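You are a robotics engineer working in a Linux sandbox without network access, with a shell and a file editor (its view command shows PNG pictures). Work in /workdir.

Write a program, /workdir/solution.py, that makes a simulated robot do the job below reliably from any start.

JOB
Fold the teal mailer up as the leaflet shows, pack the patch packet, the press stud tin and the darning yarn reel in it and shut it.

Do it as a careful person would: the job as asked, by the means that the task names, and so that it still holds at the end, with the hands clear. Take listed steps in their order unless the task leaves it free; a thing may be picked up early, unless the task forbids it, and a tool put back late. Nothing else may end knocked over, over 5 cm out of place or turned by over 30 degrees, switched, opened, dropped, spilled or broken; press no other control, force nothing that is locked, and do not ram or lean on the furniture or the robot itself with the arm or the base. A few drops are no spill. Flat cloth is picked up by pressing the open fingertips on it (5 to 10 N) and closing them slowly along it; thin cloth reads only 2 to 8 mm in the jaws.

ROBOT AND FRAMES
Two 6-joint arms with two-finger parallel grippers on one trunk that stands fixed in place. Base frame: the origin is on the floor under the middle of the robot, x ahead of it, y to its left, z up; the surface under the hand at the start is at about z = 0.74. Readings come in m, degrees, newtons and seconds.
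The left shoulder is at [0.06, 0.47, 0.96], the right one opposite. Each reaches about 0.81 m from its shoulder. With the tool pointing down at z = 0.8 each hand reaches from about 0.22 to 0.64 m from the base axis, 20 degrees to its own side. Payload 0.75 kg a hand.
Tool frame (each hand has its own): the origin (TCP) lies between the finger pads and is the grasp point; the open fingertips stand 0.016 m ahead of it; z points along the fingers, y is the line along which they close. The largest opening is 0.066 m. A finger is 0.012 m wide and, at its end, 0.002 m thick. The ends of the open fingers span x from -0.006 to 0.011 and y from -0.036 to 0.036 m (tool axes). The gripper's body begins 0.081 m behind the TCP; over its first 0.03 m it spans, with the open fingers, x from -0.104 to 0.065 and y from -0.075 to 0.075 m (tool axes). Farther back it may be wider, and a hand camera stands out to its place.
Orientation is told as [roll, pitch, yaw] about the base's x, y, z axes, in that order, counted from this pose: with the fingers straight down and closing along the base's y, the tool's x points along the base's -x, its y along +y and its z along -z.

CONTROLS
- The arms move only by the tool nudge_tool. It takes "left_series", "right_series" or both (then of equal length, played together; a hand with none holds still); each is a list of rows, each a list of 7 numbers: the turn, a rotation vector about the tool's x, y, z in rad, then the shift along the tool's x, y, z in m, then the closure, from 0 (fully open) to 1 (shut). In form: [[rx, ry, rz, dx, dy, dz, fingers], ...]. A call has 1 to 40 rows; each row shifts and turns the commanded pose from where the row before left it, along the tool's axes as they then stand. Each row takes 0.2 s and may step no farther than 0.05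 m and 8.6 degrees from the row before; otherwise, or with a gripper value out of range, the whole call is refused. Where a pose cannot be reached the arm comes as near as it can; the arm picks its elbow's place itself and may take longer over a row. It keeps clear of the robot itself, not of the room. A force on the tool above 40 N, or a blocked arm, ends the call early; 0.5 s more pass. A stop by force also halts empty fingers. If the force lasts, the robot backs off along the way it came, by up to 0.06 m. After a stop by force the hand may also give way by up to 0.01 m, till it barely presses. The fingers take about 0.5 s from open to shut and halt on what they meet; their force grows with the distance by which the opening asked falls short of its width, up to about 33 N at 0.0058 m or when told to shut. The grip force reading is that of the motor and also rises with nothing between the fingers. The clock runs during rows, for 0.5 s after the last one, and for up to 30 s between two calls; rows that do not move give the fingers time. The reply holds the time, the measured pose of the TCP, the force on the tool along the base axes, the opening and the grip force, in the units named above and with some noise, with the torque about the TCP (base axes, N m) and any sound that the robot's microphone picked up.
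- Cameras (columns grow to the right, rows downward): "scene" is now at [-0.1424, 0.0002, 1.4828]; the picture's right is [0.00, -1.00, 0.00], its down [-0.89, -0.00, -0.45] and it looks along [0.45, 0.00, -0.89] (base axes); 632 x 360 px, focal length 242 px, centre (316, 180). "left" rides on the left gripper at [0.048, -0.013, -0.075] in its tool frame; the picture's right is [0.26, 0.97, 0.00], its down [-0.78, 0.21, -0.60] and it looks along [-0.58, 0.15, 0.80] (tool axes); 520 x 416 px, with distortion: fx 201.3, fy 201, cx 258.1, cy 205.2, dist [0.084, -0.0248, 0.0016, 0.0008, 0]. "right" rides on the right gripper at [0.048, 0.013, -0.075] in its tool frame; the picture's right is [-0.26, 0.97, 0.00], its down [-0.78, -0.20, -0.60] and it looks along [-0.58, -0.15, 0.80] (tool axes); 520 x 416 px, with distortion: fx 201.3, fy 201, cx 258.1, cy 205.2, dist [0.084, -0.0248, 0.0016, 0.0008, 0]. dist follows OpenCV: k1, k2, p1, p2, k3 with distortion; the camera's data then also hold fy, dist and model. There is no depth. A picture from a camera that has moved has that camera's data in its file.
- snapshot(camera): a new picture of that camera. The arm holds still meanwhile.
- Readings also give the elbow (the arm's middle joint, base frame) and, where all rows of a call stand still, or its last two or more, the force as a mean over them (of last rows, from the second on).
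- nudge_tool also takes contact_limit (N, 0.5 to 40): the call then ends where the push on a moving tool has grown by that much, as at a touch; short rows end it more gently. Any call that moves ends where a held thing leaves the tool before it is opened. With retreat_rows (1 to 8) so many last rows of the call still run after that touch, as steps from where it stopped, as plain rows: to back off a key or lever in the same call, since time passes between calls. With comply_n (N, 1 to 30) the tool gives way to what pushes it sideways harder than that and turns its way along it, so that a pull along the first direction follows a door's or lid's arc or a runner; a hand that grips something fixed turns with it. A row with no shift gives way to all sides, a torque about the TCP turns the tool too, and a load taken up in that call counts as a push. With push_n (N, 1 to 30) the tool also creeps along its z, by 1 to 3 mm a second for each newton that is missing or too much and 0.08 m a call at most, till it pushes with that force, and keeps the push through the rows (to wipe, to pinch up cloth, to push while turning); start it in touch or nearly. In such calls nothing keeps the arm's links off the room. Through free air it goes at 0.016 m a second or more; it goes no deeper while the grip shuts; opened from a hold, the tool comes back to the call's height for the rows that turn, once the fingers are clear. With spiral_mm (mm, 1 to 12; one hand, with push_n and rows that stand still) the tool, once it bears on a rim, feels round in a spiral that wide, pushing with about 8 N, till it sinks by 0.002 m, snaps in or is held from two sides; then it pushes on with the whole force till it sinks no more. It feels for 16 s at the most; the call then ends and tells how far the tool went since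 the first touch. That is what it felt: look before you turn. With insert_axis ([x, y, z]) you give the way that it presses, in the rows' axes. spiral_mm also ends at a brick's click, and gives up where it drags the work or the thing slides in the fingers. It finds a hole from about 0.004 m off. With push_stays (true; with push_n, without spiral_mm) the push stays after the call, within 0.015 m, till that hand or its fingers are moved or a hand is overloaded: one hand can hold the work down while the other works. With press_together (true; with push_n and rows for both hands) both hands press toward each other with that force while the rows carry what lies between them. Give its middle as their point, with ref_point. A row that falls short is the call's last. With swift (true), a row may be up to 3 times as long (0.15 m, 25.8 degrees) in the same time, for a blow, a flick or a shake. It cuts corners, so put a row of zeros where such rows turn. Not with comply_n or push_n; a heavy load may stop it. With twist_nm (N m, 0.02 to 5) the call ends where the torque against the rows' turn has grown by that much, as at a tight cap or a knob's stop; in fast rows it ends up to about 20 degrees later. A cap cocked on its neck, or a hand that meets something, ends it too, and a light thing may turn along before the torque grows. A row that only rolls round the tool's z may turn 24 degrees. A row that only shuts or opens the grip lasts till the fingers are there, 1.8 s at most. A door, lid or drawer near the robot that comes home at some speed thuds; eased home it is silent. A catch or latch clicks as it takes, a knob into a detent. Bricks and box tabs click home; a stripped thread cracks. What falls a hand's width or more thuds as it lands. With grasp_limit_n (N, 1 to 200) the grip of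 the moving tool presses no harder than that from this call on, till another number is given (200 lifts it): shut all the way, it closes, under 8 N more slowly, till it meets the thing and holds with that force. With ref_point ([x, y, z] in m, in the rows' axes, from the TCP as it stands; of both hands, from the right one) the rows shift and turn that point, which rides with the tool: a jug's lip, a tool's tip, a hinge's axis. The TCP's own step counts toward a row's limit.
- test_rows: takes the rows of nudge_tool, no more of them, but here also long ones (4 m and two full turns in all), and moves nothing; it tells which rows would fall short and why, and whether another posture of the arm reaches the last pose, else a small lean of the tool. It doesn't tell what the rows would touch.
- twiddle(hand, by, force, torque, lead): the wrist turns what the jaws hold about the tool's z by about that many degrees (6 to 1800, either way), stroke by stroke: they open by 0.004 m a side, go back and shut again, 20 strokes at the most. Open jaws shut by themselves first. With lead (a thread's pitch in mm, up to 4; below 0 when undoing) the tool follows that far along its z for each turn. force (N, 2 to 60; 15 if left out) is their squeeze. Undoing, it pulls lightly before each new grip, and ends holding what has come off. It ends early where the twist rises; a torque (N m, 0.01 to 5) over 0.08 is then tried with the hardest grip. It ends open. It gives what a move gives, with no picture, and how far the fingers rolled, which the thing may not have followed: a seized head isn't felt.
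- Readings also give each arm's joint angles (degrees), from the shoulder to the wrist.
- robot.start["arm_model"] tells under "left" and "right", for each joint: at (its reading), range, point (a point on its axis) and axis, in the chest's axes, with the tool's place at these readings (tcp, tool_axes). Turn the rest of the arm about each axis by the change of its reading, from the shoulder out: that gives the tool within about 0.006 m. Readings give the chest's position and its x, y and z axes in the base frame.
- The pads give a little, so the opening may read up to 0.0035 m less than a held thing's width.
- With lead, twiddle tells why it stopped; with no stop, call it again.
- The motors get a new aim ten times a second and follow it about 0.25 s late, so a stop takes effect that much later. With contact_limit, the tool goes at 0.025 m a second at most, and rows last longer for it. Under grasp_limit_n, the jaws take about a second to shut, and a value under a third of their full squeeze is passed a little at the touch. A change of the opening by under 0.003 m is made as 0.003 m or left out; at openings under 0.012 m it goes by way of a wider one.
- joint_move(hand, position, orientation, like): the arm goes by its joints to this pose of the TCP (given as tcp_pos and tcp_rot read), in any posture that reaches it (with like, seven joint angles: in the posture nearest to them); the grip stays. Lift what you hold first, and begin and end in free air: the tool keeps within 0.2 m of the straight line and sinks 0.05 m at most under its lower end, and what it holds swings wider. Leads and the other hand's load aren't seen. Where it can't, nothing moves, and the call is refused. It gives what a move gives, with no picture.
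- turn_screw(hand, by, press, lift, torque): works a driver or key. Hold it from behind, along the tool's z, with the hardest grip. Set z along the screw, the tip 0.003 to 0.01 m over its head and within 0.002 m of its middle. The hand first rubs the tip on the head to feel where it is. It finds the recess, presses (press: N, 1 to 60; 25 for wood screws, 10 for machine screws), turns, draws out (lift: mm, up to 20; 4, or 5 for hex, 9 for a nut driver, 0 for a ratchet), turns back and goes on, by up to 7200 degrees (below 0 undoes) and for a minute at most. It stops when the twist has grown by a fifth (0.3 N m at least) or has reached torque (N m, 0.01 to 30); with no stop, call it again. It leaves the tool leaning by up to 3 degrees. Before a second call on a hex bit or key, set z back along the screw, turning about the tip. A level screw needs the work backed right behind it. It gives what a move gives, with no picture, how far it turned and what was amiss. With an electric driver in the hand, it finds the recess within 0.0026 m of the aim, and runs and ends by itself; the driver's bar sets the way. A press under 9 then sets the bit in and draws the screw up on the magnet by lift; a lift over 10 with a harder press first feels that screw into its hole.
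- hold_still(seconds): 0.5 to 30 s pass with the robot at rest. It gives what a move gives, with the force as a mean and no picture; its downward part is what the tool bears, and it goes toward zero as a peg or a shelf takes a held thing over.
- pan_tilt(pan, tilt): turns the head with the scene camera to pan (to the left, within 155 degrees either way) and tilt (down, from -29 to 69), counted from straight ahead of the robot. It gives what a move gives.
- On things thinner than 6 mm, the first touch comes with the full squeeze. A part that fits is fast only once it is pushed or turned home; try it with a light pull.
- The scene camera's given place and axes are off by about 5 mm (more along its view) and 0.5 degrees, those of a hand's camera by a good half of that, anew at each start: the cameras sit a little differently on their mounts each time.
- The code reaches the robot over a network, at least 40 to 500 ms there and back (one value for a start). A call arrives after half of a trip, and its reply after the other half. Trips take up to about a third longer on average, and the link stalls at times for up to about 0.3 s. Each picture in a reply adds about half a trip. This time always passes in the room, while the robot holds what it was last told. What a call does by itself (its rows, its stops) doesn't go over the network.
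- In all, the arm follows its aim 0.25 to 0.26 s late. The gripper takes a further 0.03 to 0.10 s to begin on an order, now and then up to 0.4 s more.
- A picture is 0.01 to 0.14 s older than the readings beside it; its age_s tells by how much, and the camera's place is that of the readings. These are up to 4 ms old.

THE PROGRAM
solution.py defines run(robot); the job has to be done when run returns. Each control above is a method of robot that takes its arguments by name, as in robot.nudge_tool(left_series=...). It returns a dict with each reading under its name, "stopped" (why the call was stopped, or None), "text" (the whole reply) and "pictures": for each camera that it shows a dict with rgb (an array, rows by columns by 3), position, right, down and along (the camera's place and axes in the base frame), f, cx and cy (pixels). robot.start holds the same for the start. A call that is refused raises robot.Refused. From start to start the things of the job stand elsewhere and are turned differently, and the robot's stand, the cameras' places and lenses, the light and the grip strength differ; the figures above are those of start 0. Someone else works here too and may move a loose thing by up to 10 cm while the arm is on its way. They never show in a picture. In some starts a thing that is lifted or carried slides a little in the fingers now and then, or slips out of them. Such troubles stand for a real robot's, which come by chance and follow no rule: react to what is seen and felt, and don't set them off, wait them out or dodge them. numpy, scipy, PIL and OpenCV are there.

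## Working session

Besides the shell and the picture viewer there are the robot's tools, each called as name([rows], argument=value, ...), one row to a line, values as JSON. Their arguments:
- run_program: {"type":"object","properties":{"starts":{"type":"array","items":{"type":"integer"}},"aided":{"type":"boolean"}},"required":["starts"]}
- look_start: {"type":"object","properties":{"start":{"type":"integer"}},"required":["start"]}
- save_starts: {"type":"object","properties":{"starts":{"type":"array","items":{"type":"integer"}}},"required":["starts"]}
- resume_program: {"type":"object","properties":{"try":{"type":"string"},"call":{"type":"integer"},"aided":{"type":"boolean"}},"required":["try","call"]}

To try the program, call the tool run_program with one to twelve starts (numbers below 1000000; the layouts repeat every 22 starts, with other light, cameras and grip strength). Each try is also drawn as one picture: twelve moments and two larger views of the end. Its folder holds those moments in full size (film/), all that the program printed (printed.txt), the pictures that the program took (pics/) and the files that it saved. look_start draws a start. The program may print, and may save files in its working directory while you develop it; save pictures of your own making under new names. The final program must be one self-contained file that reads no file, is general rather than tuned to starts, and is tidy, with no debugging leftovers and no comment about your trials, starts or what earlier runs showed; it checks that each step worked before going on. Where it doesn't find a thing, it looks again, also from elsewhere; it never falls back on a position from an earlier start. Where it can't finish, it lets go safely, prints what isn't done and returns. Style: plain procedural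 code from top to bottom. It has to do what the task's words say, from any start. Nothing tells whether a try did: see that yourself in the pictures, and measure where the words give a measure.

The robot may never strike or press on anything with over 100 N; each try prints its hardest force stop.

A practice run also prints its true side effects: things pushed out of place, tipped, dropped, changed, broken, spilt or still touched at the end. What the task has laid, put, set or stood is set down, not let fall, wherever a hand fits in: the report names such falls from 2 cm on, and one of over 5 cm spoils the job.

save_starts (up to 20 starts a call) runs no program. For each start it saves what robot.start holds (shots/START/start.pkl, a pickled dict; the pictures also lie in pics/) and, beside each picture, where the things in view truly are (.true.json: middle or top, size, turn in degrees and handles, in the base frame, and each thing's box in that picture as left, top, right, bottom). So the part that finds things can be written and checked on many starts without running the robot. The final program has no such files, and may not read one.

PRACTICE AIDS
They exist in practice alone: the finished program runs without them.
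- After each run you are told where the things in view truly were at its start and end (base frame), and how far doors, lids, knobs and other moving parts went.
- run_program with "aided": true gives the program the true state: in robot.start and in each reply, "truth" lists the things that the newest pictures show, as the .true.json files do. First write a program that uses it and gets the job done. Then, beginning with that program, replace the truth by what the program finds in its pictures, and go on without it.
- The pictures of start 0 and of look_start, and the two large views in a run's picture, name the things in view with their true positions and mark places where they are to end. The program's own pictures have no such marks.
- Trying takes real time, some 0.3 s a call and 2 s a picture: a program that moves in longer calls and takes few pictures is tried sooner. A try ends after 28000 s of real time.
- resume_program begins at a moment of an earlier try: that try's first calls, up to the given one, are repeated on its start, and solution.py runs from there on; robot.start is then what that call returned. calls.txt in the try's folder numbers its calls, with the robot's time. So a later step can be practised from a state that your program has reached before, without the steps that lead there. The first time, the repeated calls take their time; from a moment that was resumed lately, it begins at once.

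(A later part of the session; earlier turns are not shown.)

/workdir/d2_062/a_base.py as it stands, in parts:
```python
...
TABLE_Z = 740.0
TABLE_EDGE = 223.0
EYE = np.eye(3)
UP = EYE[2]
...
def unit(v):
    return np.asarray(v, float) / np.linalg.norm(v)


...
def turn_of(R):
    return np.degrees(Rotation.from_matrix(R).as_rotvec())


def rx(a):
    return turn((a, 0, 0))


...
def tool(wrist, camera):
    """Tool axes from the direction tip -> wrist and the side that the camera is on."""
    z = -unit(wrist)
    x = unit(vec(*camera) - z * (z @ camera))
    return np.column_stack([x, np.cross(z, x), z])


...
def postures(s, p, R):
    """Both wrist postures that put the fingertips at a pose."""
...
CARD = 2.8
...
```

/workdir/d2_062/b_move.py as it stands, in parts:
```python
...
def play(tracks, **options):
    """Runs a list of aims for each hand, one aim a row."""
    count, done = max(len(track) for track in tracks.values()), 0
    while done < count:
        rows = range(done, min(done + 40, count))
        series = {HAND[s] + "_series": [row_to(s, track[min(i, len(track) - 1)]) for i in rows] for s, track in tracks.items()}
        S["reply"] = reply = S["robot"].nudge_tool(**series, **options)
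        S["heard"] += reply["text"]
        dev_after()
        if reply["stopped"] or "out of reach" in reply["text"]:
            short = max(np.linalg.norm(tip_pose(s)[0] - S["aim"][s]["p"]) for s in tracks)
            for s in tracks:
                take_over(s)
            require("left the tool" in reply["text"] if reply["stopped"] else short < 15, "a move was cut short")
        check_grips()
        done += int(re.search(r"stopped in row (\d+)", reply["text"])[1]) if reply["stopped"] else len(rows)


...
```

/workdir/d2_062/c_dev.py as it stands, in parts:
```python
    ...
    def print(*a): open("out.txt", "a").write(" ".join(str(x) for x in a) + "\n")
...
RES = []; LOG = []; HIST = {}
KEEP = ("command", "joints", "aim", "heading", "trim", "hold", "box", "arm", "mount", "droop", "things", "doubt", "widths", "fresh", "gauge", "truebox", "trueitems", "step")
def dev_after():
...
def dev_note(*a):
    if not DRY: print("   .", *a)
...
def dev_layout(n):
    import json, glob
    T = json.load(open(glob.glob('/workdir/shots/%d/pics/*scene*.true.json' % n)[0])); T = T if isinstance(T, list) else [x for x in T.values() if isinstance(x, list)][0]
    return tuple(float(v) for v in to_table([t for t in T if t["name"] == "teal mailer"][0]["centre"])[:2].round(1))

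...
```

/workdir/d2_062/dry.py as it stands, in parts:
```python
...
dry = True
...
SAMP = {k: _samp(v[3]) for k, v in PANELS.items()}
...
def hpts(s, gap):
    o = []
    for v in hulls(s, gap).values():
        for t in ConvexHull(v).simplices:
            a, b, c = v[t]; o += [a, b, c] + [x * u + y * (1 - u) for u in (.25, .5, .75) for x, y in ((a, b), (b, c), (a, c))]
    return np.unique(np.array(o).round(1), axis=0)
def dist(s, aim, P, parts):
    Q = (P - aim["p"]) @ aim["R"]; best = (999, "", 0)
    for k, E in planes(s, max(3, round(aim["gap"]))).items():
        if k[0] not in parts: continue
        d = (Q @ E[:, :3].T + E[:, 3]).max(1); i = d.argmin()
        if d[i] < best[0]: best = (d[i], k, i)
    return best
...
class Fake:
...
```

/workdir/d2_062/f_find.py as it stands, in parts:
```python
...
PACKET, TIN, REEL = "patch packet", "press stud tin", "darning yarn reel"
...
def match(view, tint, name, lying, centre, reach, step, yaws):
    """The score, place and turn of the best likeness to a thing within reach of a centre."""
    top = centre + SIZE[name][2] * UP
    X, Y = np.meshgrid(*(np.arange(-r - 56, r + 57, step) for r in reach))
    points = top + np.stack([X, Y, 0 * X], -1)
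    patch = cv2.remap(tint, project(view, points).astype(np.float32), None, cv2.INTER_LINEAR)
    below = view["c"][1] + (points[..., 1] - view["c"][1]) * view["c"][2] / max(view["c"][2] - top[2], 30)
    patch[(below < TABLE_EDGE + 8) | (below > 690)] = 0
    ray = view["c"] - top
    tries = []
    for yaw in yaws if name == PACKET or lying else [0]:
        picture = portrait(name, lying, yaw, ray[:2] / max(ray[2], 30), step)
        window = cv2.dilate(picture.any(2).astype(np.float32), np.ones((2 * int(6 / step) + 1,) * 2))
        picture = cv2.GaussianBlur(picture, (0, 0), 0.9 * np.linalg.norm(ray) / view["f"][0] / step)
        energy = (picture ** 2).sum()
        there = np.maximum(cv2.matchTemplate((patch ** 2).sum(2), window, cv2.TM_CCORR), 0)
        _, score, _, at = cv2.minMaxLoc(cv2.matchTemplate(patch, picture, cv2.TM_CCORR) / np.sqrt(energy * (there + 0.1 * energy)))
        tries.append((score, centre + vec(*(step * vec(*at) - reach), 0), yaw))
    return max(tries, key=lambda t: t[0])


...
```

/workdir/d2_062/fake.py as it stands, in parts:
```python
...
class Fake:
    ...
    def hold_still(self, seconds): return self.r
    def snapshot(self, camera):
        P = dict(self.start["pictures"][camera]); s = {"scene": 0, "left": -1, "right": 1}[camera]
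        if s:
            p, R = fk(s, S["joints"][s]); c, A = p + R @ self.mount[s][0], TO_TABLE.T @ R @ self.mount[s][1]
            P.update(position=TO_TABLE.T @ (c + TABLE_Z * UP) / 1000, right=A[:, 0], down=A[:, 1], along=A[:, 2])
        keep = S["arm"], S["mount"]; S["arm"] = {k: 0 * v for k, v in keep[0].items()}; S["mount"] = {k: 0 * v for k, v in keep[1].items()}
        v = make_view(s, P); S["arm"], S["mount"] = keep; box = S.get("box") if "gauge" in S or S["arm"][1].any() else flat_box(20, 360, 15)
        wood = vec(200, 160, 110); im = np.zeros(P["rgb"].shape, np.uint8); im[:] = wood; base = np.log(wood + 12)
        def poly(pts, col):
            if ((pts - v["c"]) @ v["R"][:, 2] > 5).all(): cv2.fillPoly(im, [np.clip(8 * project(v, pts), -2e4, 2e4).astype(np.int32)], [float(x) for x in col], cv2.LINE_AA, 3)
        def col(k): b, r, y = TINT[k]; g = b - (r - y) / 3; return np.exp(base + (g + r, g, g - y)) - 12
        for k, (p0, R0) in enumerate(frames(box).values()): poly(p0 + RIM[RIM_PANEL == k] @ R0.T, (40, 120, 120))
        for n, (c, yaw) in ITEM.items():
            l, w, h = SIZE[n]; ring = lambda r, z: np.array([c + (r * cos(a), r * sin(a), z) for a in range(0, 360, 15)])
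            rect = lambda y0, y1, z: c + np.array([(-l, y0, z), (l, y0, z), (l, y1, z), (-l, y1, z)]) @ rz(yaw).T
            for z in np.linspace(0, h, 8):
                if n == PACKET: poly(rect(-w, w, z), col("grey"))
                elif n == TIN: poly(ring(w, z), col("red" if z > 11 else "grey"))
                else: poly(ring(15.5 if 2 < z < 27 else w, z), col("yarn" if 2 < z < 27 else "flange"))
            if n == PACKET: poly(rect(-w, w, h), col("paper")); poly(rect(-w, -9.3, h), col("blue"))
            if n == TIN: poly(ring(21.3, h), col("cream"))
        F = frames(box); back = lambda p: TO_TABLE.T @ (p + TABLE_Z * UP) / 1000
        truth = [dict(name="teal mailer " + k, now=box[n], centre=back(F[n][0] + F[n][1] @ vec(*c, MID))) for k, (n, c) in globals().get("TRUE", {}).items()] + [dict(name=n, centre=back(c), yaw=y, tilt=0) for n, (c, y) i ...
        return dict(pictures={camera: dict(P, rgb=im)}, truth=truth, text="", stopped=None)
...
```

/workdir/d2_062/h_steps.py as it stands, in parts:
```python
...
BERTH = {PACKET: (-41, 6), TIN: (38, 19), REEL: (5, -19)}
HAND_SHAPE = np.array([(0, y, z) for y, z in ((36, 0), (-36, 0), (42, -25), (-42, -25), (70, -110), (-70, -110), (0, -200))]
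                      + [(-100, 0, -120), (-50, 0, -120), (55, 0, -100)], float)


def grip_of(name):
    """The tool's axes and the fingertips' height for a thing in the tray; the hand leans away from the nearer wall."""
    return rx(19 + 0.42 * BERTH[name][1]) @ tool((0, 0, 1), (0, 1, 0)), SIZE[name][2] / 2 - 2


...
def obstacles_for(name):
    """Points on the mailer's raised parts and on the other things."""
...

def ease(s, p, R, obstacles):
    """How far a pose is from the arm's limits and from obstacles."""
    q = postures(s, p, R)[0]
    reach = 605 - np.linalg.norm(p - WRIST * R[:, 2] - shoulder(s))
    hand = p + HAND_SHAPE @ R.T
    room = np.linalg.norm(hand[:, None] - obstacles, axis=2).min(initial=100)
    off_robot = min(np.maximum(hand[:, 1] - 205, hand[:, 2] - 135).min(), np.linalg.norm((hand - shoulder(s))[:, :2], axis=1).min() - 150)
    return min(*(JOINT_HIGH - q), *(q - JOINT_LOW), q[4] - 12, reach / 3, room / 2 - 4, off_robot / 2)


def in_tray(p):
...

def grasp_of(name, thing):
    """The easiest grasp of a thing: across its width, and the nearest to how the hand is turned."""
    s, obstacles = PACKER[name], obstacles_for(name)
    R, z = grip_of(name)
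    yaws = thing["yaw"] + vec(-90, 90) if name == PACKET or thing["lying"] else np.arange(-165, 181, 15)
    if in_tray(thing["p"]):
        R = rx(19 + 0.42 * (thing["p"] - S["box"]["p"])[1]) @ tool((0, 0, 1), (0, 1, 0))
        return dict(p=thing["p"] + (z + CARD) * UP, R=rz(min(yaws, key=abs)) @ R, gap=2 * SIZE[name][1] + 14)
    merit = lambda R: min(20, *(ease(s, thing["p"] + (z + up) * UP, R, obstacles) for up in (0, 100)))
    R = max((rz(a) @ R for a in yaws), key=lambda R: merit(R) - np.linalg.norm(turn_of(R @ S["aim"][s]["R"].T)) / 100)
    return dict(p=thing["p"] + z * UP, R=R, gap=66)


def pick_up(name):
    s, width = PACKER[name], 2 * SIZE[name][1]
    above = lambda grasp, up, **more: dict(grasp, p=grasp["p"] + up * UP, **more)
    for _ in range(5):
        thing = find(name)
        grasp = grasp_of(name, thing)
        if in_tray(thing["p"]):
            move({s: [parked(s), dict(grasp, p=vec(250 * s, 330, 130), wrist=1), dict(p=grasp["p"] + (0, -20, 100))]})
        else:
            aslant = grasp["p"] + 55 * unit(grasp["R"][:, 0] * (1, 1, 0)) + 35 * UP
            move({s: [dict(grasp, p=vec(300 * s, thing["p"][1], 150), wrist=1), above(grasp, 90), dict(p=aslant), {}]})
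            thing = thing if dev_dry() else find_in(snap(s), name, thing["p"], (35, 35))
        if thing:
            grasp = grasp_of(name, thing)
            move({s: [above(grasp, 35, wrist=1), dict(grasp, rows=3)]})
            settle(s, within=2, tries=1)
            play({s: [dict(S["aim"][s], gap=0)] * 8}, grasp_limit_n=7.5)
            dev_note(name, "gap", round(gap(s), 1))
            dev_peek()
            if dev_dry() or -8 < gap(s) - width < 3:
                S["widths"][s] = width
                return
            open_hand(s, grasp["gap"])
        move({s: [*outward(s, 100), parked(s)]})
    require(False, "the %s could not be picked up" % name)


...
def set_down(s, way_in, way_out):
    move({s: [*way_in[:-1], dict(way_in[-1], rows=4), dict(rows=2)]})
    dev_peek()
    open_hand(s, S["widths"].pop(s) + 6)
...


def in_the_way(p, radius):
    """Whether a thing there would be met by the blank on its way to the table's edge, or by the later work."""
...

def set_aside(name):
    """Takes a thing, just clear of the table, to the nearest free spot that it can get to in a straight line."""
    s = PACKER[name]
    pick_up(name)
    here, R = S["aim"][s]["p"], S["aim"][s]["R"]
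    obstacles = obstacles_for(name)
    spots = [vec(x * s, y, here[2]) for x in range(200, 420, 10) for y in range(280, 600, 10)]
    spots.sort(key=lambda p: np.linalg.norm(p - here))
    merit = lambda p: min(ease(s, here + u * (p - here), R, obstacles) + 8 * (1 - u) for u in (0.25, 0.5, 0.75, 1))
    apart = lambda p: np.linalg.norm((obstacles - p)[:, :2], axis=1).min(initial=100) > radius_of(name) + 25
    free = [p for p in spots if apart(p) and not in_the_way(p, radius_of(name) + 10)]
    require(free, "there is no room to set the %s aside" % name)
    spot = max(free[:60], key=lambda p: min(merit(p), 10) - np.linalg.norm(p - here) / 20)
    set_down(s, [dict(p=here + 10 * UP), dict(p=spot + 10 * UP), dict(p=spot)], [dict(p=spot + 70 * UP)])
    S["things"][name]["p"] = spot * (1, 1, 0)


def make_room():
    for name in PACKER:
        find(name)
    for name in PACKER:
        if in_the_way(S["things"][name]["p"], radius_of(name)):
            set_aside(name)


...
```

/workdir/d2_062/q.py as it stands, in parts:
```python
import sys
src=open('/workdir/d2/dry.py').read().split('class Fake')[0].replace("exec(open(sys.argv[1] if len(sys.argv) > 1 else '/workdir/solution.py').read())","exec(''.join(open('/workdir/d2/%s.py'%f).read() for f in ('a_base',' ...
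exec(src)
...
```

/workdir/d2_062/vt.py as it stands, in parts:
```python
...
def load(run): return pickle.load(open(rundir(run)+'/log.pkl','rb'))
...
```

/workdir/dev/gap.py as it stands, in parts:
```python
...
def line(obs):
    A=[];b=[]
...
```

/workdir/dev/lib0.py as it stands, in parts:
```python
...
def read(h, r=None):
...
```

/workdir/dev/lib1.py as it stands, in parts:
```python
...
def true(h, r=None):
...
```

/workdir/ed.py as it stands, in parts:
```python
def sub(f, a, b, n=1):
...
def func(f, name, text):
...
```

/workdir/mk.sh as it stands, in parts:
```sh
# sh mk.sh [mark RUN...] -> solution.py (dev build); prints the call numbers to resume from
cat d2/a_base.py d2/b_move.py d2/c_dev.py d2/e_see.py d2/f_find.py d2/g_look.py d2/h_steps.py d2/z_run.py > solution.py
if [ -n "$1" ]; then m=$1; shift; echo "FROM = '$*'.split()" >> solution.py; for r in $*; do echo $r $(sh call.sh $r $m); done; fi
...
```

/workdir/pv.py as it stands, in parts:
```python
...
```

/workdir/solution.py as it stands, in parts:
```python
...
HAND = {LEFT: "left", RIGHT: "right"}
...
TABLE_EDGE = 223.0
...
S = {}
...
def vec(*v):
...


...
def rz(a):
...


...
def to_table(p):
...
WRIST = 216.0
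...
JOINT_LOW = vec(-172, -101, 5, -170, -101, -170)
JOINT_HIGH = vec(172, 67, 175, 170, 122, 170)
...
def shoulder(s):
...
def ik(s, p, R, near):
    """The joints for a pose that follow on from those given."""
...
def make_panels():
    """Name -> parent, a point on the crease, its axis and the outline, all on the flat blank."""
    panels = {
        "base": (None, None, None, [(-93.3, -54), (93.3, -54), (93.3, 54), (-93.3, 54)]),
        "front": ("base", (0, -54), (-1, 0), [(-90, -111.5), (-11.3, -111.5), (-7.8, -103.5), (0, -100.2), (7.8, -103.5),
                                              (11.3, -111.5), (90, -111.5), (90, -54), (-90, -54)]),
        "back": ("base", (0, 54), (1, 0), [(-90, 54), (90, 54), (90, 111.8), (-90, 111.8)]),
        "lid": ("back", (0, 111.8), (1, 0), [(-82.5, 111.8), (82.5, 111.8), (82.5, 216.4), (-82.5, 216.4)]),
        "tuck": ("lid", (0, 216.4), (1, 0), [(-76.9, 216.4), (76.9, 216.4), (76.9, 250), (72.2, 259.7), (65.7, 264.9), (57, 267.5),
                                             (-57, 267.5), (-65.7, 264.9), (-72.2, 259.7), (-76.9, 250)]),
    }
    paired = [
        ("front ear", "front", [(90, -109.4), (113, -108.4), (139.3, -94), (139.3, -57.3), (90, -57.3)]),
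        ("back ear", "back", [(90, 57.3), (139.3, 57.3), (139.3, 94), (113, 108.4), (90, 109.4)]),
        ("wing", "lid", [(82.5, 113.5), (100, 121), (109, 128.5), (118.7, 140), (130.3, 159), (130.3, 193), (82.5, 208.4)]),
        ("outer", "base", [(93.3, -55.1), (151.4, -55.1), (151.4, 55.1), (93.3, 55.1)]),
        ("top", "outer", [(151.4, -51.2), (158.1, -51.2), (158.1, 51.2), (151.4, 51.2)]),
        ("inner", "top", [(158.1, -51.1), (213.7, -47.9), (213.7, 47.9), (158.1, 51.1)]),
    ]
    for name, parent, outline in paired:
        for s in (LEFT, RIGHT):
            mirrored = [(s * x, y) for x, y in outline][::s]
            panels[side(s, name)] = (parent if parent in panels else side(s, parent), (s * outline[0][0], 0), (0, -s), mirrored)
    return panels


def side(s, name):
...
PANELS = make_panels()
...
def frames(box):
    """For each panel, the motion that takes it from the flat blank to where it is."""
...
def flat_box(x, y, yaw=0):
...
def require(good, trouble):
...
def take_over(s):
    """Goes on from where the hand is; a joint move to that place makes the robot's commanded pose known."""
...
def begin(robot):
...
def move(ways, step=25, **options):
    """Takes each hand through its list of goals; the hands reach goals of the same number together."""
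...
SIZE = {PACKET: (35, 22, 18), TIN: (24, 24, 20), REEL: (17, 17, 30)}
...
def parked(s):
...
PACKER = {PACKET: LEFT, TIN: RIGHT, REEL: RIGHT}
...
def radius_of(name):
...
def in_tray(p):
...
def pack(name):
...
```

```bash
cd /workdir; awk '$1>=250' runs/064_start91/calls.txt | sed 's/nudge_tool/n/;s/snapshot/snap/;s/ s / /' | tr '\n' ';'; echo; ls runs/064_start91/pics | grep png | awk -F_ '$1>=270' | tr '\n' ' '; echo; echo; grep -n joint_move runs/064_start61/calls.txt | tr '\n' ';'; awk '$1>=255 && $1<=310' runs/064_start61/calls.txt | sed 's/nudge_tool/n/;s/snapshot/snap/;s/ s / /' | tr '\n' ';'; ls runs/064_start61/pics | grep png | awk -F_ '$1>=270 && $1<335' | tr '\n' ' '
```

```text
250 397.1 snap;251 397.2 snap;252 400.8 n;253 400.8 snap;254 402.7 n;255 403.7 n;256 407.2 n;257 414.0 n;258 414.1 snap;259 414.2 snap;260 418.5 n;261 420.3 n;262 421.1 n;263 429.1 n;264 429.1 snap;265 429.6 snap;266 434.2 n;267 435.2 n;268 439.0 n;269 443.6 n;270 443.7 snap;271 444.2 snap;272 444.9 snap;273 452.5 n;274 452.6 snap;275 454.6 n;276 455.6 n;277 461.8 n;278 463.6 n;279 464.3 n;280 470.7 n;281 470.8 snap;282 476.5 n;283 477.3 joint_move;284 478.1 joint_move;285 479.5 n;286 480.2 n;287 481.4 n;288 483.4 n;289 484.2 joint_move;290 485.6 n;291 486.3 n;292 487.5 n;293 492.9 n;294 492.9 snap;295 493.4 snap;296 494.2 snap;297 499.9 n;298 500.7 joint_move;299 501.5 joint_move;300 502.9 n;301 503.6 n;302 504.8 n;303 506.8 n;304 507.6 joint_move;305 508.9 n;306 509.7 n;307 510.9 n;308 516.3 n;309 516.4 snap;310 516.8 snap;311 517.7 snap;312 523.4 n;313 524.1 joint_move;314 524.9 joint_move;315 526.3 n;316 527.1 n;317 528.2 n;318 530.2 n;319 531.0 joint_move;320 532.4 n;321 533.1 n;322 534.3 n;323 539.7 n;324 539.8 snap;325 540.3 snap;326 541.0 snap;327 546.7 n;328 547.5 joint_move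;329 548.3 joint_move;330 549.7 n;331 550.5 n;332 551.6 n;333 553.7 n;334 554.5 joint_move;335 555.9 n;336 556.6 n;337 557.8 n;338 563.2 n;
270_scene.png 271_scene.png 272_scene.png 273_scene.png 275_right.png 280_scene.png 281_right.png 286_scene.png 287_scene.png 292_scene.png 293_scene.png 294_scene.png 296_right.png 304_scene.png 317_scene.png 318_scene.png 319_scene.png 332_scene.png 333_scene.png 334_scene.png 347_scene.png 348_scene.png 349_scene.png 

1:1 0.8 s joint_move;2:2 1.6 s joint_move;277:277 489.5 s joint_move;278:278 490.3 s joint_move;283:283 496.7 s joint_move;255 434.5 n;256 442.5 n;257 442.6 snap;258 443.1 snap;259 447.8 n;260 448.8 n;261 452.6 n;262 457.3 n;263 457.4 snap;264 462.7 n;265 463.7 n;266 467.5 n;267 473.1 n;268 473.2 snap;269 473.8 snap;270 474.6 snap;271 479.1 n;272 479.2 snap;273 481.4 n;274 482.4 n;275 486.8 n;276 488.7 n;277 489.5 joint_move;278 490.3 joint_move;279 491.8 n;280 492.6 n;281 493.8 n;282 495.8 n;283 496.7 joint_move;284 498.3 n;285 499.1 n;286 500.3 n;287 503.4 n;288 503.5 snap;289 504.0 snap;290 504.9 snap;291 511.9 n;292 512.0 snap;293 514.1 n;294 515.1 n;295 519.6 n;296 528.2 n;297 530.9 n;298 531.0 snap;299 531.1 snap;300 535.6 n;301 537.3 n;302 538.1 n;303 546.2 n;304 546.4 snap;305 546.9 snap;306 549.8 n;307 549.9 snap;308 550.1 snap;309 550.3 snap;310 552.1 n;274_scene.png 275_right.png 280_scene.png 281_scene.png 286_scene.png 291_scene.png 292_scene.png 293_scene.png 295_right.png 312_scene.png 313_scene.png 314_scene.png 316_right.png 322_scene.png 323_right.png 328_scene.png 329_scene.png 331_scene.png 332_left.png 333_right.png 
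```

View /workdir/runs/064_start91/film.png

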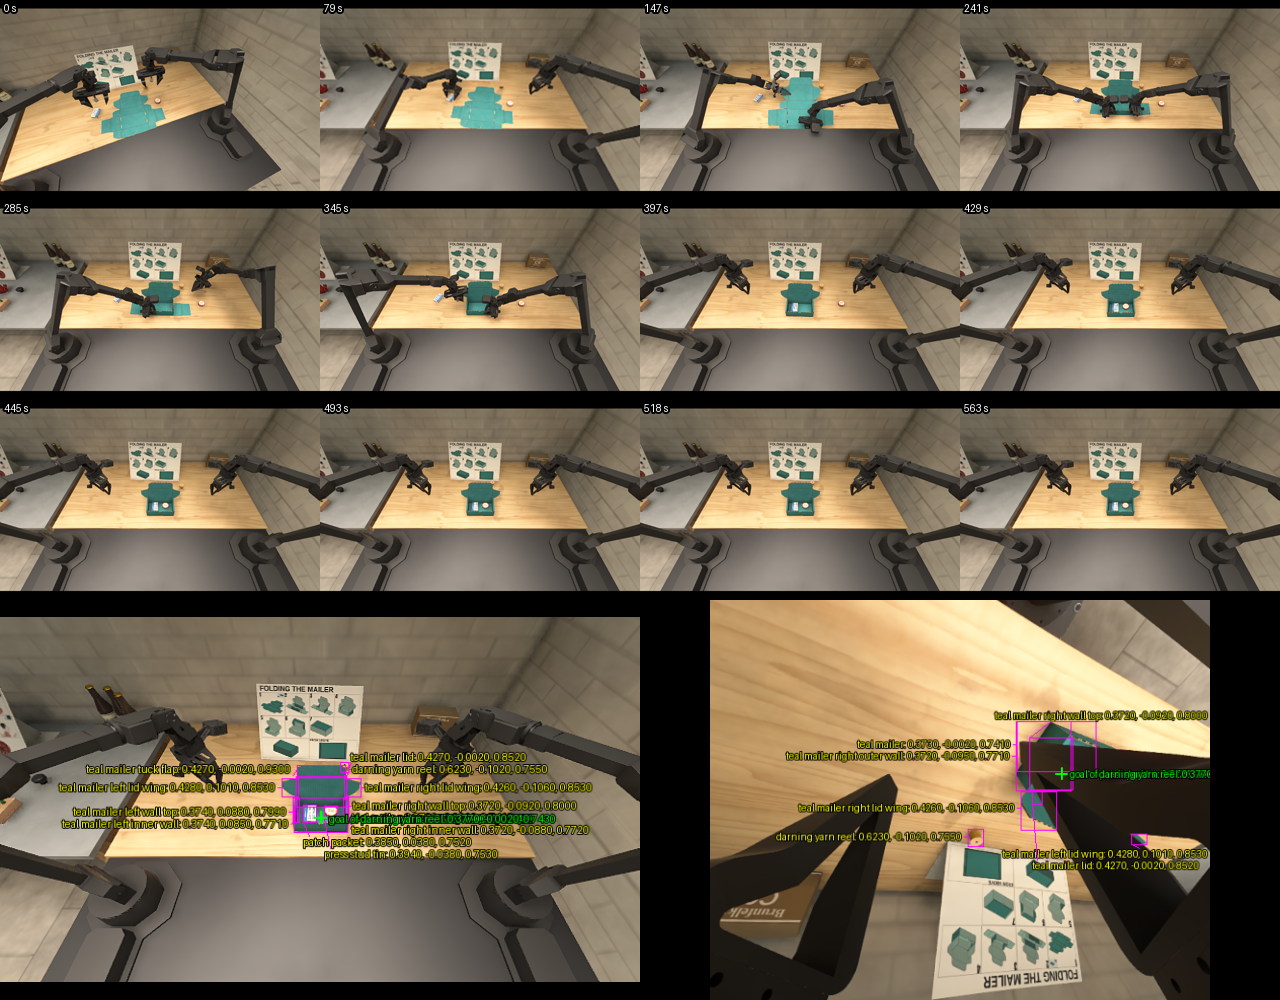

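```bash
cd /workdir && python3 pv.py 064_start91 287 294 296 304 && cp v/a.png v/c.png && python3 pv.py 064_start61 293 295 312 316 && python3 -c "
import cv2,numpy as np
cv2.imwrite('v/a.png',np.vstack([cv2.imread('v/c.png'),cv2.imread('v/a.png')]))"; cat d2/dry.py; ls shots | tr '\n' ' '
```

```text
# dry run: python3 d2/dry.py  (runs solution.py on a perfect fake robot, prints clearances per move)
import sys, functools, pickle
from scipy.spatial import ConvexHull
dry = True
exec(open(sys.argv[1] if len(sys.argv) > 1 else '/workdir/solution.py').read())
def boxpts(x, y, z): return [(a, b, c) for a in x for b in y for c in z]
def hulls(s, gap):
    g = gap / 2; H = {}
    for t, k in ((1, "f+"), (-1, "f-")):
        H[k] = boxpts((-6, 6), (t * g, t * (g + 2)), (16,)) + boxpts((-22, 24), (t * g, t * (g + 19)), (-47,)) + boxpts((-22, 28), (t * g, t * (g + 23)), (-58,)) + boxpts((-22, 20), (t * g, t * (g + 23)), (-81,))
    H["rail"] = boxpts((-24, 20), (-75, 75), (-81, -111)); H["motor"] = boxpts((-28, 28), (-32, 32), (-111, -222)); y = 15 * s
    H["cam"] = boxpts((42, 65), (y - 12, y + 12), (-73, -97)) + boxpts((20,), (y - 5, y + 5), (-90, -98))
    H["bump"] = [(x, y, z) for y in (-21, 21) for x, z in ((-63, -114), (-102, -96), (-111, -117), (-73, -140), (-30, -114), (-30, -135))]
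    return {k: np.array(v, float) - [0, 0, 16] for k, v in H.items()}
def _samp(P, d=7):
    P = np.array(P, float); out = []
    for a, b in zip(P, np.roll(P, -1, 0)):
        k = max(1, int(np.linalg.norm(b - a) / 4)); out += [a + (b - a) * i / k for i in range(k)]
    out += [(x, y) for x in np.arange(P[:, 0].min() + 2, P[:, 0].max(), d) for y in np.arange(P[:, 1].min() + 2, P[:, 1].max(), d) if cv2.pointPolygonTest(P.astype(np.float32), (x, y), False) > 0]
    return np.c_[np.array(out), np.full(len(out), 1.4)]
SAMP = {k: _samp(v[3]) for k, v in PANELS.items()}
@functools.lru_cache(None)
def planes(s, gap): return {k: np.unique(ConvexHull(v).equations.round(4), axis=0) for k, v in hulls(s, gap).items()}
@functools.lru_cache(None)
def hpts(s, gap):
    o = []
    for v in hulls(s, gap).values():
        for t in ConvexHull(v).simplices:
            a, b, c = v[t]; o += [a, b, c] + [x * u + y * (1 - u) for u in (.25, .5, .75) for x, y in ((a, b), (b, c), (a, c))]
    return np.unique(np.array(o).round(1), axis=0)
def dist(s, aim, P, parts):
    Q = (P - aim["p"]) @ aim["R"]; best = (999, "", 0)
    for k, E in planes(s, max(3, round(aim["gap"]))).items():
        if k[0] not in parts: continue
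        d = (Q @ E[:, :3].T + E[:, 3]).max(1); i = d.argmin()
        if d[i] < best[0]: best = (d[i], k, i)
    return best
FRAMES = []
def dev_check(tracks, shapes):
    n = max(len(t) for t in tracks.values()); W = {}; qs = dict(S["joints"])
    def note(k, v, what=""):
        if k not in W or v < W[k][0]: W[k] = (v, what)
    for i in range(n):
        box = shapes[i] if shapes else S.get("box") or flat_box(0, 350); F = frames(box)
        C = np.vstack([SAMP[k] @ F[k][1].T + F[k][0] for k in PANELS]); N = np.concatenate([[k] * len(SAMP[k]) for k in PANELS])
        aims = {s: tracks[s][min(i, len(tracks[s]) - 1)] if s in tracks else S["aim"][s] for s in HAND}
        pts = {s: hpts(s, max(3, round(a["gap"]))) @ a["R"].T + a["p"] for s, a in aims.items()}
        FRAMES.append((box, aims))
        if shapes: note("boxz", C[:, 2].min() - 1.4, short(N[C[:, 2].argmin()]))
        note("hands", min(dist(LEFT, aims[LEFT], pts[RIGHT], "frmcb")[0], dist(RIGHT, aims[RIGHT], pts[LEFT], "frmcb")[0]), "@%d" % i)
        for s in tracks:
            h = HAND[s][0].upper(); a = aims[s]; P = pts[s]; body = hpts(s, max(3, round(a["gap"])))[:, 2] < -45
            d, k, j = dist(s, a, C, "rmcb"); note(h + "body", d - 1.4, "%s/%s@%d" % (k, short(N[j]), i))
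            m = N != (S["hold"][s][0] if s in S["hold"] else "")
            d, k, j = dist(s, a, C[m], "f"); note(h + "fing", d - 1.4, "%s@%d" % (short(N[m][j]), i))
            note(h + "table", P[body, 2].min()); note(h + "plat", np.maximum(P[:, 1] - 179, P[:, 2] - 95).min())
            q = ik(s, a["p"], a["R"], qs[s]); note(h + "jump", 25 - abs(q - qs[s]).max(), "@%d" % i); qs[s] = q
            mg = np.minimum(JOINT_HIGH - q, q - JOINT_LOW); note(h + "joint", mg.min(), "q%d=%d@%d" % (mg.argmin(), q[mg.argmin()], i)); note(h + "q4", abs(q[4]))
            note(h + "reach", 605 - np.linalg.norm(a["p"] - WRIST * a["R"][:, 2] - shoulder(s)))
    lim = dict(boxz=-1, hands=25, body=18, fing=4, table=25, plat=20, jump=3, joint=8, q4=12, reach=25)
    import inspect; fr = [f for f in inspect.stack() if f.function not in ("dev_check", "move", "follow", "<module>")][0]
    bad = " ".join("%s=%.0f%s" % (k, v, "(" + w + ")" if w else "") for k, (v, w) in W.items() if v < lim[k if k in lim else k[1:]])
    if bad: print("  f%d-%d %s:%d" % (len(FRAMES) - n, len(FRAMES) - 1, fr.function, fr.lineno), bad)
class Fake:
    class Refused(Exception): pass
    def __init__(self):
        self.start = pickle.load(open('/workdir/shots/6/start.pkl', 'rb')); self.r = dict(self.start)
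    def nudge_tool(self, left_series=None, right_series=None, **kw):
        self.r = dict(self.r, t=self.r["t"] + 0.2 * len(left_series or right_series) + 0.8, stopped=None, text="click click")
        for s in HAND:
            q = S["joints"][s]; p, R = fk(s, q); h = HAND[s]
            self.r[h + "_tcp_pos"] = TO_TABLE.T @ (p - TIP * R[:, 2] + TABLE_Z * UP) / 1000
            self.r[h + "_tcp_rot"] = Rotation.from_matrix(TO_TABLE.T @ R @ np.diag([-1., 1, -1])).as_euler("xyz", degrees=True)
            self.r[h + "_joint angles"] = np.insert(q, 2, 0); self.r[h + "_finger_gap"] = max(S["aim"][s]["gap"], S["widths"].get(s, 2.2)) / 1000
        return self.r
    def joint_move(self, **kw): return self.r
    def pan_tilt(self, **kw): return self.r
    def hold_still(self, seconds): return self.r
def draw(idx, name='/workdir/v/a.png'):
    rows = []
    for i in idx:
        box, aims = FRAMES[i]; F = frames(box); row = []
        for V in (np.array([[1, 0, 0], [0, -1, 0]]), np.array([[1, 0, 0], [0, 0, -1]]), np.array([[0, 1, 0], [0, 0, -1]])):
            im = np.full((300, 480, 3), 255, np.uint8); f = lambda P: (((P - [0, 375, 0]) @ V.T) * 0.8 + [240, 170 if V[1, 1] else 290]).astype(np.int32)
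            for k, v in PANELS.items(): cv2.polylines(im, [f(np.c_[v[3], np.full(len(v[3]), 1.4)] @ F[k][1].T + F[k][0])], True, (120, 120, 0))
            for s, a in aims.items():
                for P in hulls(s, a["gap"]).values(): cv2.polylines(im, [cv2.convexHull(f(P @ a["R"].T + a["p"]))], True, (0, 0, 200) if s > 0 else (200, 0, 0))
            cv2.putText(im, str(i), (3, 15), 0, 0.5, (0, 0, 0)); row.append(im)
        rows.append(np.hstack(row))
    cv2.imwrite(name, np.vstack(rows))
import os
def calibrate():
    for s in HAND: take_over(s)
    S["box"] = flat_box(*eval(os.environ.get("B", "20,360,15"))); move({s: [dict(parked(s), gap=66)] for s in HAND})
STEPS[0] = ("cal", calibrate, (), [])
run(Fake())
pickle.dump(FRAMES, open('/workdir/dev/frames.pkl', 'wb'))
if len(sys.argv) > 2: draw([int(a) for a in sys.argv[2:]])
0 1 10 11 12 13 14 15 16 17 18 19 2 3 4 5 6 7 8 9 
```

View /workdir/v/a.png

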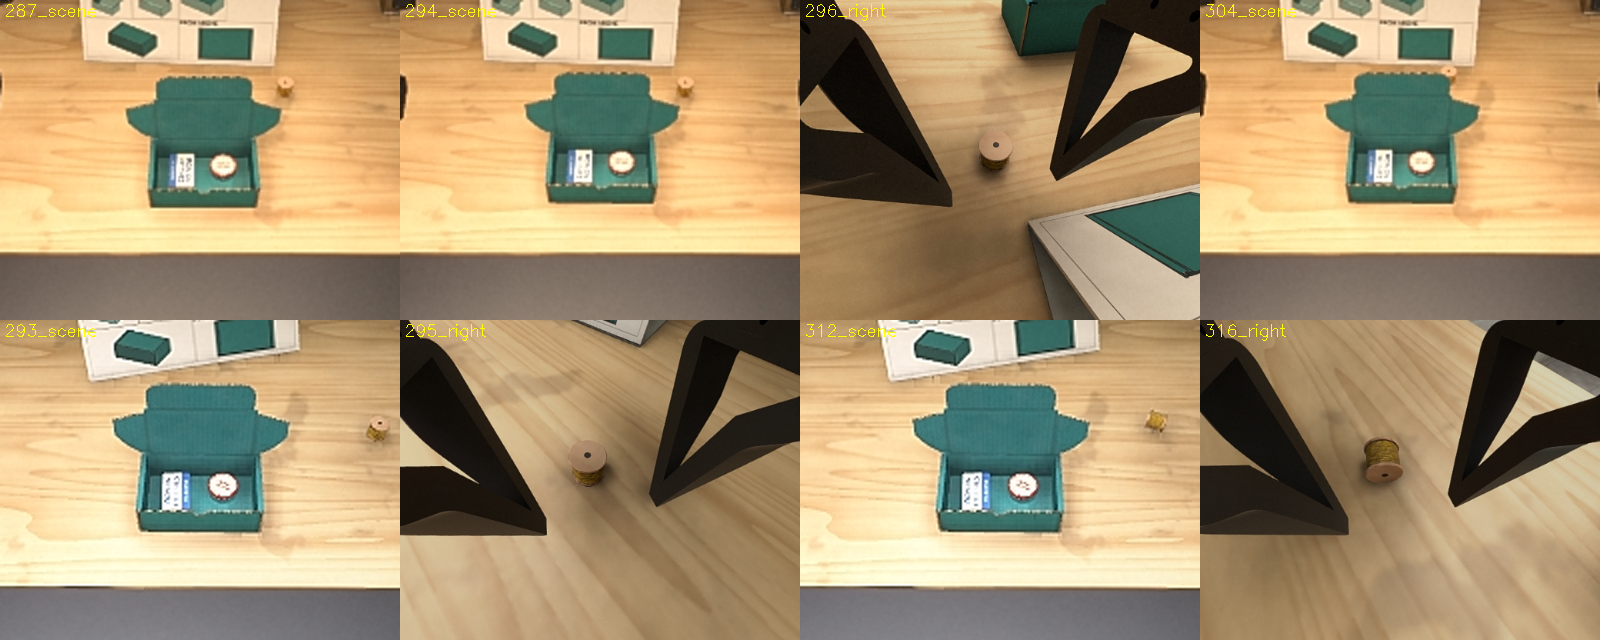

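```bash
cd /workdir && nproc && cat ed.py && cat > d2/far.py <<'E'
# python3 d2/far.py FILE N [seed]: dry-runs pack() for things displaced by up to 10 cm; prints the worst margins
import sys, json, glob, multiprocessing as mp
FILE, N = sys.argv[1], int(sys.argv[2]); SEED = int(sys.argv[3]) if len(sys.argv) > 3 else 0
src = open('/workdir/d2/dry.py').read().split("import os\n")[0]; sys.argv = sys.argv[:2]; exec(src)
cv2.setNumThreads(1)
LAY = []
for n in range(20):
    T = json.load(open(glob.glob('/workdir/shots/%d/pics/*scene*.true.json' % n)[0])); T = T if isinstance(T, list) else [x for x in T.values() if isinstance(x, list)][0]
    LAY.append({t["name"]: (to_table(t["centre"]) * (1, 1, 0), t["yaw"] + 90) for t in T if t["name"] in SIZE})
OUT = []
def dev_check(tracks, shapes):
    F = frames(S["box"]); C = np.vstack([SAMP[k][::3] @ F[k][1].T + F[k][0] for k in PANELS])
    others = [t["p"] + rz(a) @ vec(radius_of(k), 0, z) for k, t in S["things"].items() if k != S["now"] for a in range(0, 360, 30) for z in (2, SIZE[k][2])]
    for s, track in tracks.items():
        q0 = S["joints"][s]
        for a in track:
            P = hpts(s, max(3, round(a["gap"]))); W = P @ a["R"].T + a["p"]; q = ik(s, a["p"], a["R"], q0)
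            m = dict(reach=605 - np.linalg.norm(a["p"] - WRIST * a["R"][:, 2] - shoulder(s)), joint=np.minimum(JOINT_HIGH - q, q - JOINT_LOW).min(), q4=abs(q[4]) - 8,
                     jump=25 - abs(q - q0).max(), table=W[P[:, 2] < -45, 2].min() - 10, plat=np.maximum(W[:, 1] - 179, W[:, 2] - 95).min())
            if not in_tray(a["p"]) and (abs(a["p"][0]) > 110 or a["p"][1] > 440 or a["p"][2] < 50): m["box"] = dist(s, a, C, "frmcb")[0] - 2
            if others and a["p"][2] < 70: m["things"] = dist(s, a, np.array(others), "frmcb")[0]
            q0 = q
            for k, v in m.items(): S["worst"][k] = min(S["worst"].get(k, 99), v)
def find(name): return S["things"][name]
def one(case):
    n, name, p, yaw = case
    begin(Fake()); S["worst"] = {}; S["now"] = name
    S["box"] = dict(flat_box(0, 372), front=89, back=89, **{side(s, k): 90 for s in HAND for k in ("outer", "top", "inner", "front ear", "back ear")})
    order = list(PACKER); S["things"] = {k: dict(p=v[0], yaw=v[1], lying=False) for k, v in LAY[n].items() if order.index(k) > order.index(name)}
    S["things"][name] = dict(p=p, yaw=yaw, lying=False)
    for s in HAND: take_over(s)
    move({s: [dict(parked(s), gap=66)] for s in HAND}); S["worst"] = {}; t0 = S["reply"]["t"]
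    try: pack(name)
    except RuntimeError as e: S["worst"]["raised " + str(e)] = -1
    return case, S["worst"], S["reply"]["t"] - t0
rng = np.random.default_rng(SEED); cases = []
while len(cases) < N:
    n = rng.integers(20); name = list(PACKER)[rng.integers(3)]
    if name not in LAY[n]: continue
    p, yaw = LAY[n][name]; p = p + rz(rng.uniform(0, 360)) @ vec(rng.uniform(40, 100), 0, 0)
    r = radius_of(name)
    if p[1] < TABLE_EDGE + r or (abs(p[0]) < 100 + r and abs(p[1] - 372) < 60 + r) or any(np.linalg.norm(p - v[0]) < r + radius_of(k) + 8 for k, v in LAY[n].items() if k != name): continue
    cases.append((n, name, p, yaw))
with mp.Pool() as pool: R = pool.map(one, cases)
bad = 0
for (n, name, p, yaw), w, t in R:
    b = {k: round(v) for k, v in w.items() if v < -0.5}
    if b: bad += 1; print(n, name[:6], p[:2].round(), round(yaw), "d%d" % np.linalg.norm((p - shoulder(PACKER[name]))[:2]), "t%d" % t, b)
print(bad, "of", N, "bad; long:", sum(t > 55 for _, _, t in R))
E
sh mk.sh && cp solution.py /tmp/dev_old.py && cp final_062.py solution.py && export OMP_NUM_THREADS=1 OPENBLAS_NUM_THREADS=1 && time python3 d2/far.py /tmp/dev_old.py 200 | tail -50
```

```text
2
def sub(f, a, b, n=1):
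    f = '/workdir/d2/' + f; t = open(f).read(); assert t.count(a) >= 1, (f, a); assert n == 0 or t.count(a) == 1, ("ambiguous", f, a); open(f, 'w').write(t.replace(a, b))
def func(f, name, text):
    import re
    f = '/workdir/d2/' + f; t = open(f).read(); m = re.search(r'^def %s\(.*?(?=^\S|\Z)' % name, t, re.S | re.M); assert m, name
    tail = re.search(r'\n*$', m[0])[0]; open(f, 'w').write(t[:m.start()] + text.strip('\n') + tail + t[m.end():])
5 press  [142. 402.] 12 d473 t38 {'box': -10}
0 patch  [-163.  415.] 123 d469 t34 {'box': -16}
17 patch  [-114.  512.] 54 d575 t42 {'joint': -40, 'box': -18}
7 patch  [-185.  446.] 70 d479 t31 {'box': -11}
14 darnin [213. 594.] -9 d592 t31 {'reach': -1, 'joint': -8, 'jump': -2}
19 darnin [105. 528.] 8 d594 t40 {'reach': -3, 'joint': -8}
3 darnin [152. 635.] -11 d656 t33 {'reach': -63, 'joint': -11}
3 darnin [126. 571.] -11 d616 t32 {'reach': -26, 'joint': -8}
10 darnin [227. 603.] 28 d595 t31 {'reach': -4, 'joint': -8}
5 press  [150. 375.] 12 d448 t30 {'box': -11}
3 patch  [-144.  458.] 63 d514 t42 {'joint': -31, 'box': -17}
5 press  [150. 301.] 12 d400 t37 {'box': -4}
13 patch  [-193.  391.] 66 d431 t31 {'box': -8}
3 patch  [-157.  478.] 63 d521 t42 {'joint': -26, 'box': -17}
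18 patch  [-197.  446.] 118 d472 t34 {'box': -6}
6 darnin [180. 480.] -33 d509 t37 {'box': -7}
0 patch  [-168.  475.] 123 d513 t34 {'box': -4}
17 of 200 bad; long: 0
real	0m16.262s
user	0m31.518s
sys	0m0.186s
```

```bash
cd /workdir && python3 - <<'E'
exec(open('ed.py').read())
F='h_steps.py'
sub(F,'''HAND_SHAPE = np.array([(0, y, z) for y, z in ((36, 0), (-36, 0), (42, -25), (-42, -25), (70, -110), (-70, -110), (0, -200))]
                      + [(-100, 0, -120), (-50, 0, -120), (55, 0, -100)], float)
''','''
# The open hand as blocks: their spans along the tool's x, y and z from the fingertips.
HAND_BLOCKS = np.array([((-12, 12), (-42, 42), (-30, 0)), ((-22, 28), (-56, 56), (-97, -30)), ((-24, 20), (-75, 75), (-127, -97)),
                        ((-28, 28), (-32, 32), (-238, -127)), ((20, 65), (-27, 27), (-114, -89)), ((-111, -30), (-21, 21), (-156, -112))])
HAND_CORNERS = np.array([(x, y, z) for xs, ys, zs in HAND_BLOCKS for x in xs for y in ys for z in zs])
''')
func(F,'ease','''
def ease(s, p, R, obstacles):
    """How far a pose is from the arm's limits, from obstacles, from the robot and from the back of the table."""
    q = postures(s, p, R)[0]
    reach = 605 - np.linalg.norm(p - WRIST * R[:, 2] - shoulder(s))
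    local, hand = ((obstacles - p) @ R)[:, None], p + HAND_CORNERS @ R.T
    room = np.maximum(HAND_BLOCKS[..., 0] - local, local - HAND_BLOCKS[..., 1]).max(2).min(initial=100)
    off_robot = min(np.maximum(hand[:, 1] - 195, hand[:, 2] - 115).min(), np.linalg.norm((hand - shoulder(s))[:, :2], axis=1).min() - 135)
    return min(*(JOINT_HIGH - q), *(q - JOINT_LOW), q[4] - 12, reach / 3, room / 2, off_robot / 2, (TABLE_BACK - p[1]) / 3)
''')
func(F,'grasp_of','''
def grasp_of(name, thing, turn_cost):
    """The easiest grasp of a thing across its width, and the place from which the hand's camera sees the thing aslant.

    Where the grip for packing is hard to take, a flatter one serves to fetch the thing.
    """
    s, obstacles = PACKER[name], obstacles_for(name)
    R, z = grip_of(name)
    yaws = thing["yaw"] + vec(-90, 90) if name == PACKET or thing["lying"] else np.arange(-165, 181, 15)
    if in_tray(thing["p"]):
        R = tilted(19 + 0.42 * (thing["p"] - S["box"]["p"])[1])
        return dict(p=thing["p"] + (z + CARD) * UP, R=rz(min(yaws, key=abs)) @ R, gap=2 * SIZE[name][1] + 14, fetch=False)

    def merit(grasp):
        places = [p, grasp["sight"], p + 50 * UP, p + 100 * UP, p + (60 * s, 0, 70)]
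        worth = min(20, *(ease(s, place, grasp["R"], obstacles) for place in places))
        worth -= turn_cost * np.linalg.norm(turn_of(grasp["R"] @ S["aim"][s]["R"].T))
        return min(worth, worth / 5) if grasp["fetch"] else worth

    p, grips = thing["p"] + z * UP, [(R, 55, False), (tilted(33), -65, True), (tilted(43), -50, True)]
    return max((dict(p=p, R=rz(a) @ R, gap=66, sight=p + rz(a) @ vec(0, aside, 35), fetch=fetch)
                for a in yaws for R, aside, fetch in grips), key=merit)
''')
sub(F,'''def grip_of(name):''','''def tilted(a):
    return rx(a) @ tool((0, 0, 1), (0, 1, 0))


def grip_of(name):''')
sub(F,'return rx(19 + 0.42 * BERTH[name][1]) @ tool((0, 0, 1), (0, 1, 0)), SIZE','return tilted(19 + 0.42 * BERTH[name][1]), SIZE')
sub(F,'''        thing = find(name)
        grasp = grasp_of(name, thing)
''','''        thing = find(name)
        grasp = grasp_of(name, thing, 0.01)
''')
sub(F,'''            aslant = grasp["p"] + 55 * unit(grasp["R"][:, 0] * (1, 1, 0)) + 35 * UP
            move({s: [dict(grasp, p=vec(300 * s, thing["p"][1], 150), wrist=1), above(grasp, 90), dict(p=aslant), {}]})
''','''            move({s: [dict(grasp, p=vec(300 * s, min(thing["p"][1], 560), 150), wrist=1), above(grasp, 90), dict(p=grasp["sight"]), {}]})
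''')
sub(F,'''            grasp = grasp_of(name, thing)
            move({s: [above(grasp, 35, wrist=1), dict(grasp, rows=3)]})''','''            grasp = grasp_of(name, thing, 0.1)
            dev_note("grasp", name, grasp["p"], grasp["fetch"], turn_of(grasp["R"] @ tilted(0).T))
            move({s: [above(grasp, 35, wrist=1), dict(grasp, rows=4)]})''')
sub(F,'''                S["widths"][s] = width
                return''','''                S["widths"][s], S["fetching"] = width, grasp["fetch"]
                return''')
func(F,'set_aside','''
def set_aside(name):
    """Takes a held thing, just clear of the table, to the nearest free spot in easy reach that it can get to in a straight line."""
    s = PACKER[name]
    here, R = vec(*S["aim"][s]["p"][:2], grip_of(name)[1]), S["aim"][s]["R"]
    obstacles = obstacles_for(name)
    spots = [vec(x * s, y, here[2]) for x in range(200, 420, 10) for y in range(280, 560, 10) if np.hypot(x - 470, y - 60) < 510]
    spots.sort(key=lambda p: np.linalg.norm(p - here))
    merit = lambda p: min(ease(s, here + u * (p - here), R, obstacles) + 8 * (1 - u) for u in (0.25, 0.5, 0.75, 1))
    apart = lambda p: np.linalg.norm((obstacles - p)[:, :2], axis=1).min(initial=100) > radius_of(name) + 25
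    free = [p for p in spots if apart(p) and not in_the_way(p, radius_of(name) + 10)]
    require(free, "there is no room to set the %s aside" % name)
    spot = max(free[:60], key=lambda p: min(merit(p), 10) - np.linalg.norm(p - here) / 20)
    set_down(s, [dict(p=here + 10 * UP), dict(p=spot + 10 * UP), dict(p=spot)], [dict(p=spot + 70 * UP)])
    S["things"][name]["p"] = spot * (1, 1, 0)
''')
sub(F,'''radius_of(name)):
            set_aside(name)''','''radius_of(name)):
            pick_up(name)
            set_aside(name)''')
sub(F,'''        pick_up(name)
    way = [''','''        pick_up(name)
    if S["fetching"]:
        set_aside(name)
        pick_up(name)
    require(not S["fetching"], "the %s lies awkwardly" % name)
    way = [''')
sub('a_base.py','TABLE_EDGE = 223.0\n','TABLE_EDGE, TABLE_BACK = 223.0, 690.0\n')
sub('f_find.py','(below > 690)','(below > TABLE_BACK)')
sub('c_dev.py','"widths", "fresh"','"widths", "fetching", "fresh"')
E
sh mk.sh && cp solution.py /tmp/dev_new.py && cp final_062.py solution.py && export OMP_NUM_THREADS=1 OPENBLAS_NUM_THREADS=1 && time python3 d2/far.py /tmp/dev_new.py 600 | tail -50
```

```text
17 patch  [-114.  512.] 54 d575 t75 {'joint': -95, 'q4': -1, 'box': -16}
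7 patch  [-185.  446.] 70 d479 t56 {'q4': -3}
3 patch  [-144.  458.] 63 d514 t32 {'joint': -1, 'box': -15}
13 patch  [-193.  391.] 66 d431 t31 {'joint': -4}
3 patch  [-157.  478.] 63 d521 t32 {'joint': -5, 'box': -11}
14 patch  [-282.  286.] 54 d294 t24 {'raised the patch packet lies awkwardly': -1}
0 patch  [-168.  475.] 123 d513 t35 {'box': -4}
10 patch  [-225.  540.] 76 d538 t30 {'joint': -1}
3 patch  [-176.  450.] 63 d488 t31 {'box': -16}
9 patch  [-166.  464.] 104 d505 t30 {'box': -17}
0 patch  [-145.  482.] 123 d532 t35 {'box': -9}
3 patch  [-188.  402.] 63 d443 t31 {'box': -16}
10 patch  [-264.  531.] 76 d513 t31 {'joint': -1}
17 patch  [-95. 518.] 54 d591 t43 {'joint': -40, 'box': -17}
3 darnin [140. 512.] -11 d559 t32 {'joint': -3}
17 patch  [-100.  590.] 54 d646 t65 {'joint': -8, 'box': -2}
14 patch  [-317.  286.] 54 d272 t24 {'raised the patch packet lies awkwardly': -1}
13 patch  [-256.  285.] 66 d310 t24 {'raised the patch packet lies awkwardly': -1}
3 patch  [-172.  504.] 63 d534 t67 {'joint': -112, 'q4': -6, 'jump': -30, 'box': -6}
10 darnin [151. 504.] 28 d546 t32 {'joint': -3}
0 patch  [-169.  553.] 123 d577 t30 {'box': -9}
17 patch  [-126.  496.] 54 d555 t42 {'joint': -40, 'box': -17}
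2 patch  [-280.  282.] 58 d292 t24 {'raised the patch packet lies awkwardly': -1}
17 patch  [-110.  610.] 54 d657 t65 {'joint': -5}
6 patch  [-180.  556.] 108 d574 t31 {'box': -14}
10 patch  [-295.  582.] 76 d550 t54 {'q4': -2}
17 patch  [-102.  549.] 54 d612 t75 {'joint': -98, 'box': -17}
4 patch  [-182.  379.] 71 d430 t31 {'box': -6}
17 patch  [-140.  486.] 54 d539 t42 {'joint': -39, 'box': -17}
13 patch  [-190.  382.] 66 d426 t31 {'joint': -3}
3 patch  [-217.  395.] 63 d419 t30 {'box': -1}
0 patch  [-143.  551.] 123 d589 t31 {'box': -12}
0 patch  [-213.  549.] 123 d552 t34 {'joint': -2}
3 patch  [-226.  562.] 63 d558 t64 {'joint': -7, 'q4': -3}
34 of 600 bad; long: 17
real	1m41.238s
user	3m18.184s
sys	0m0.365s
```

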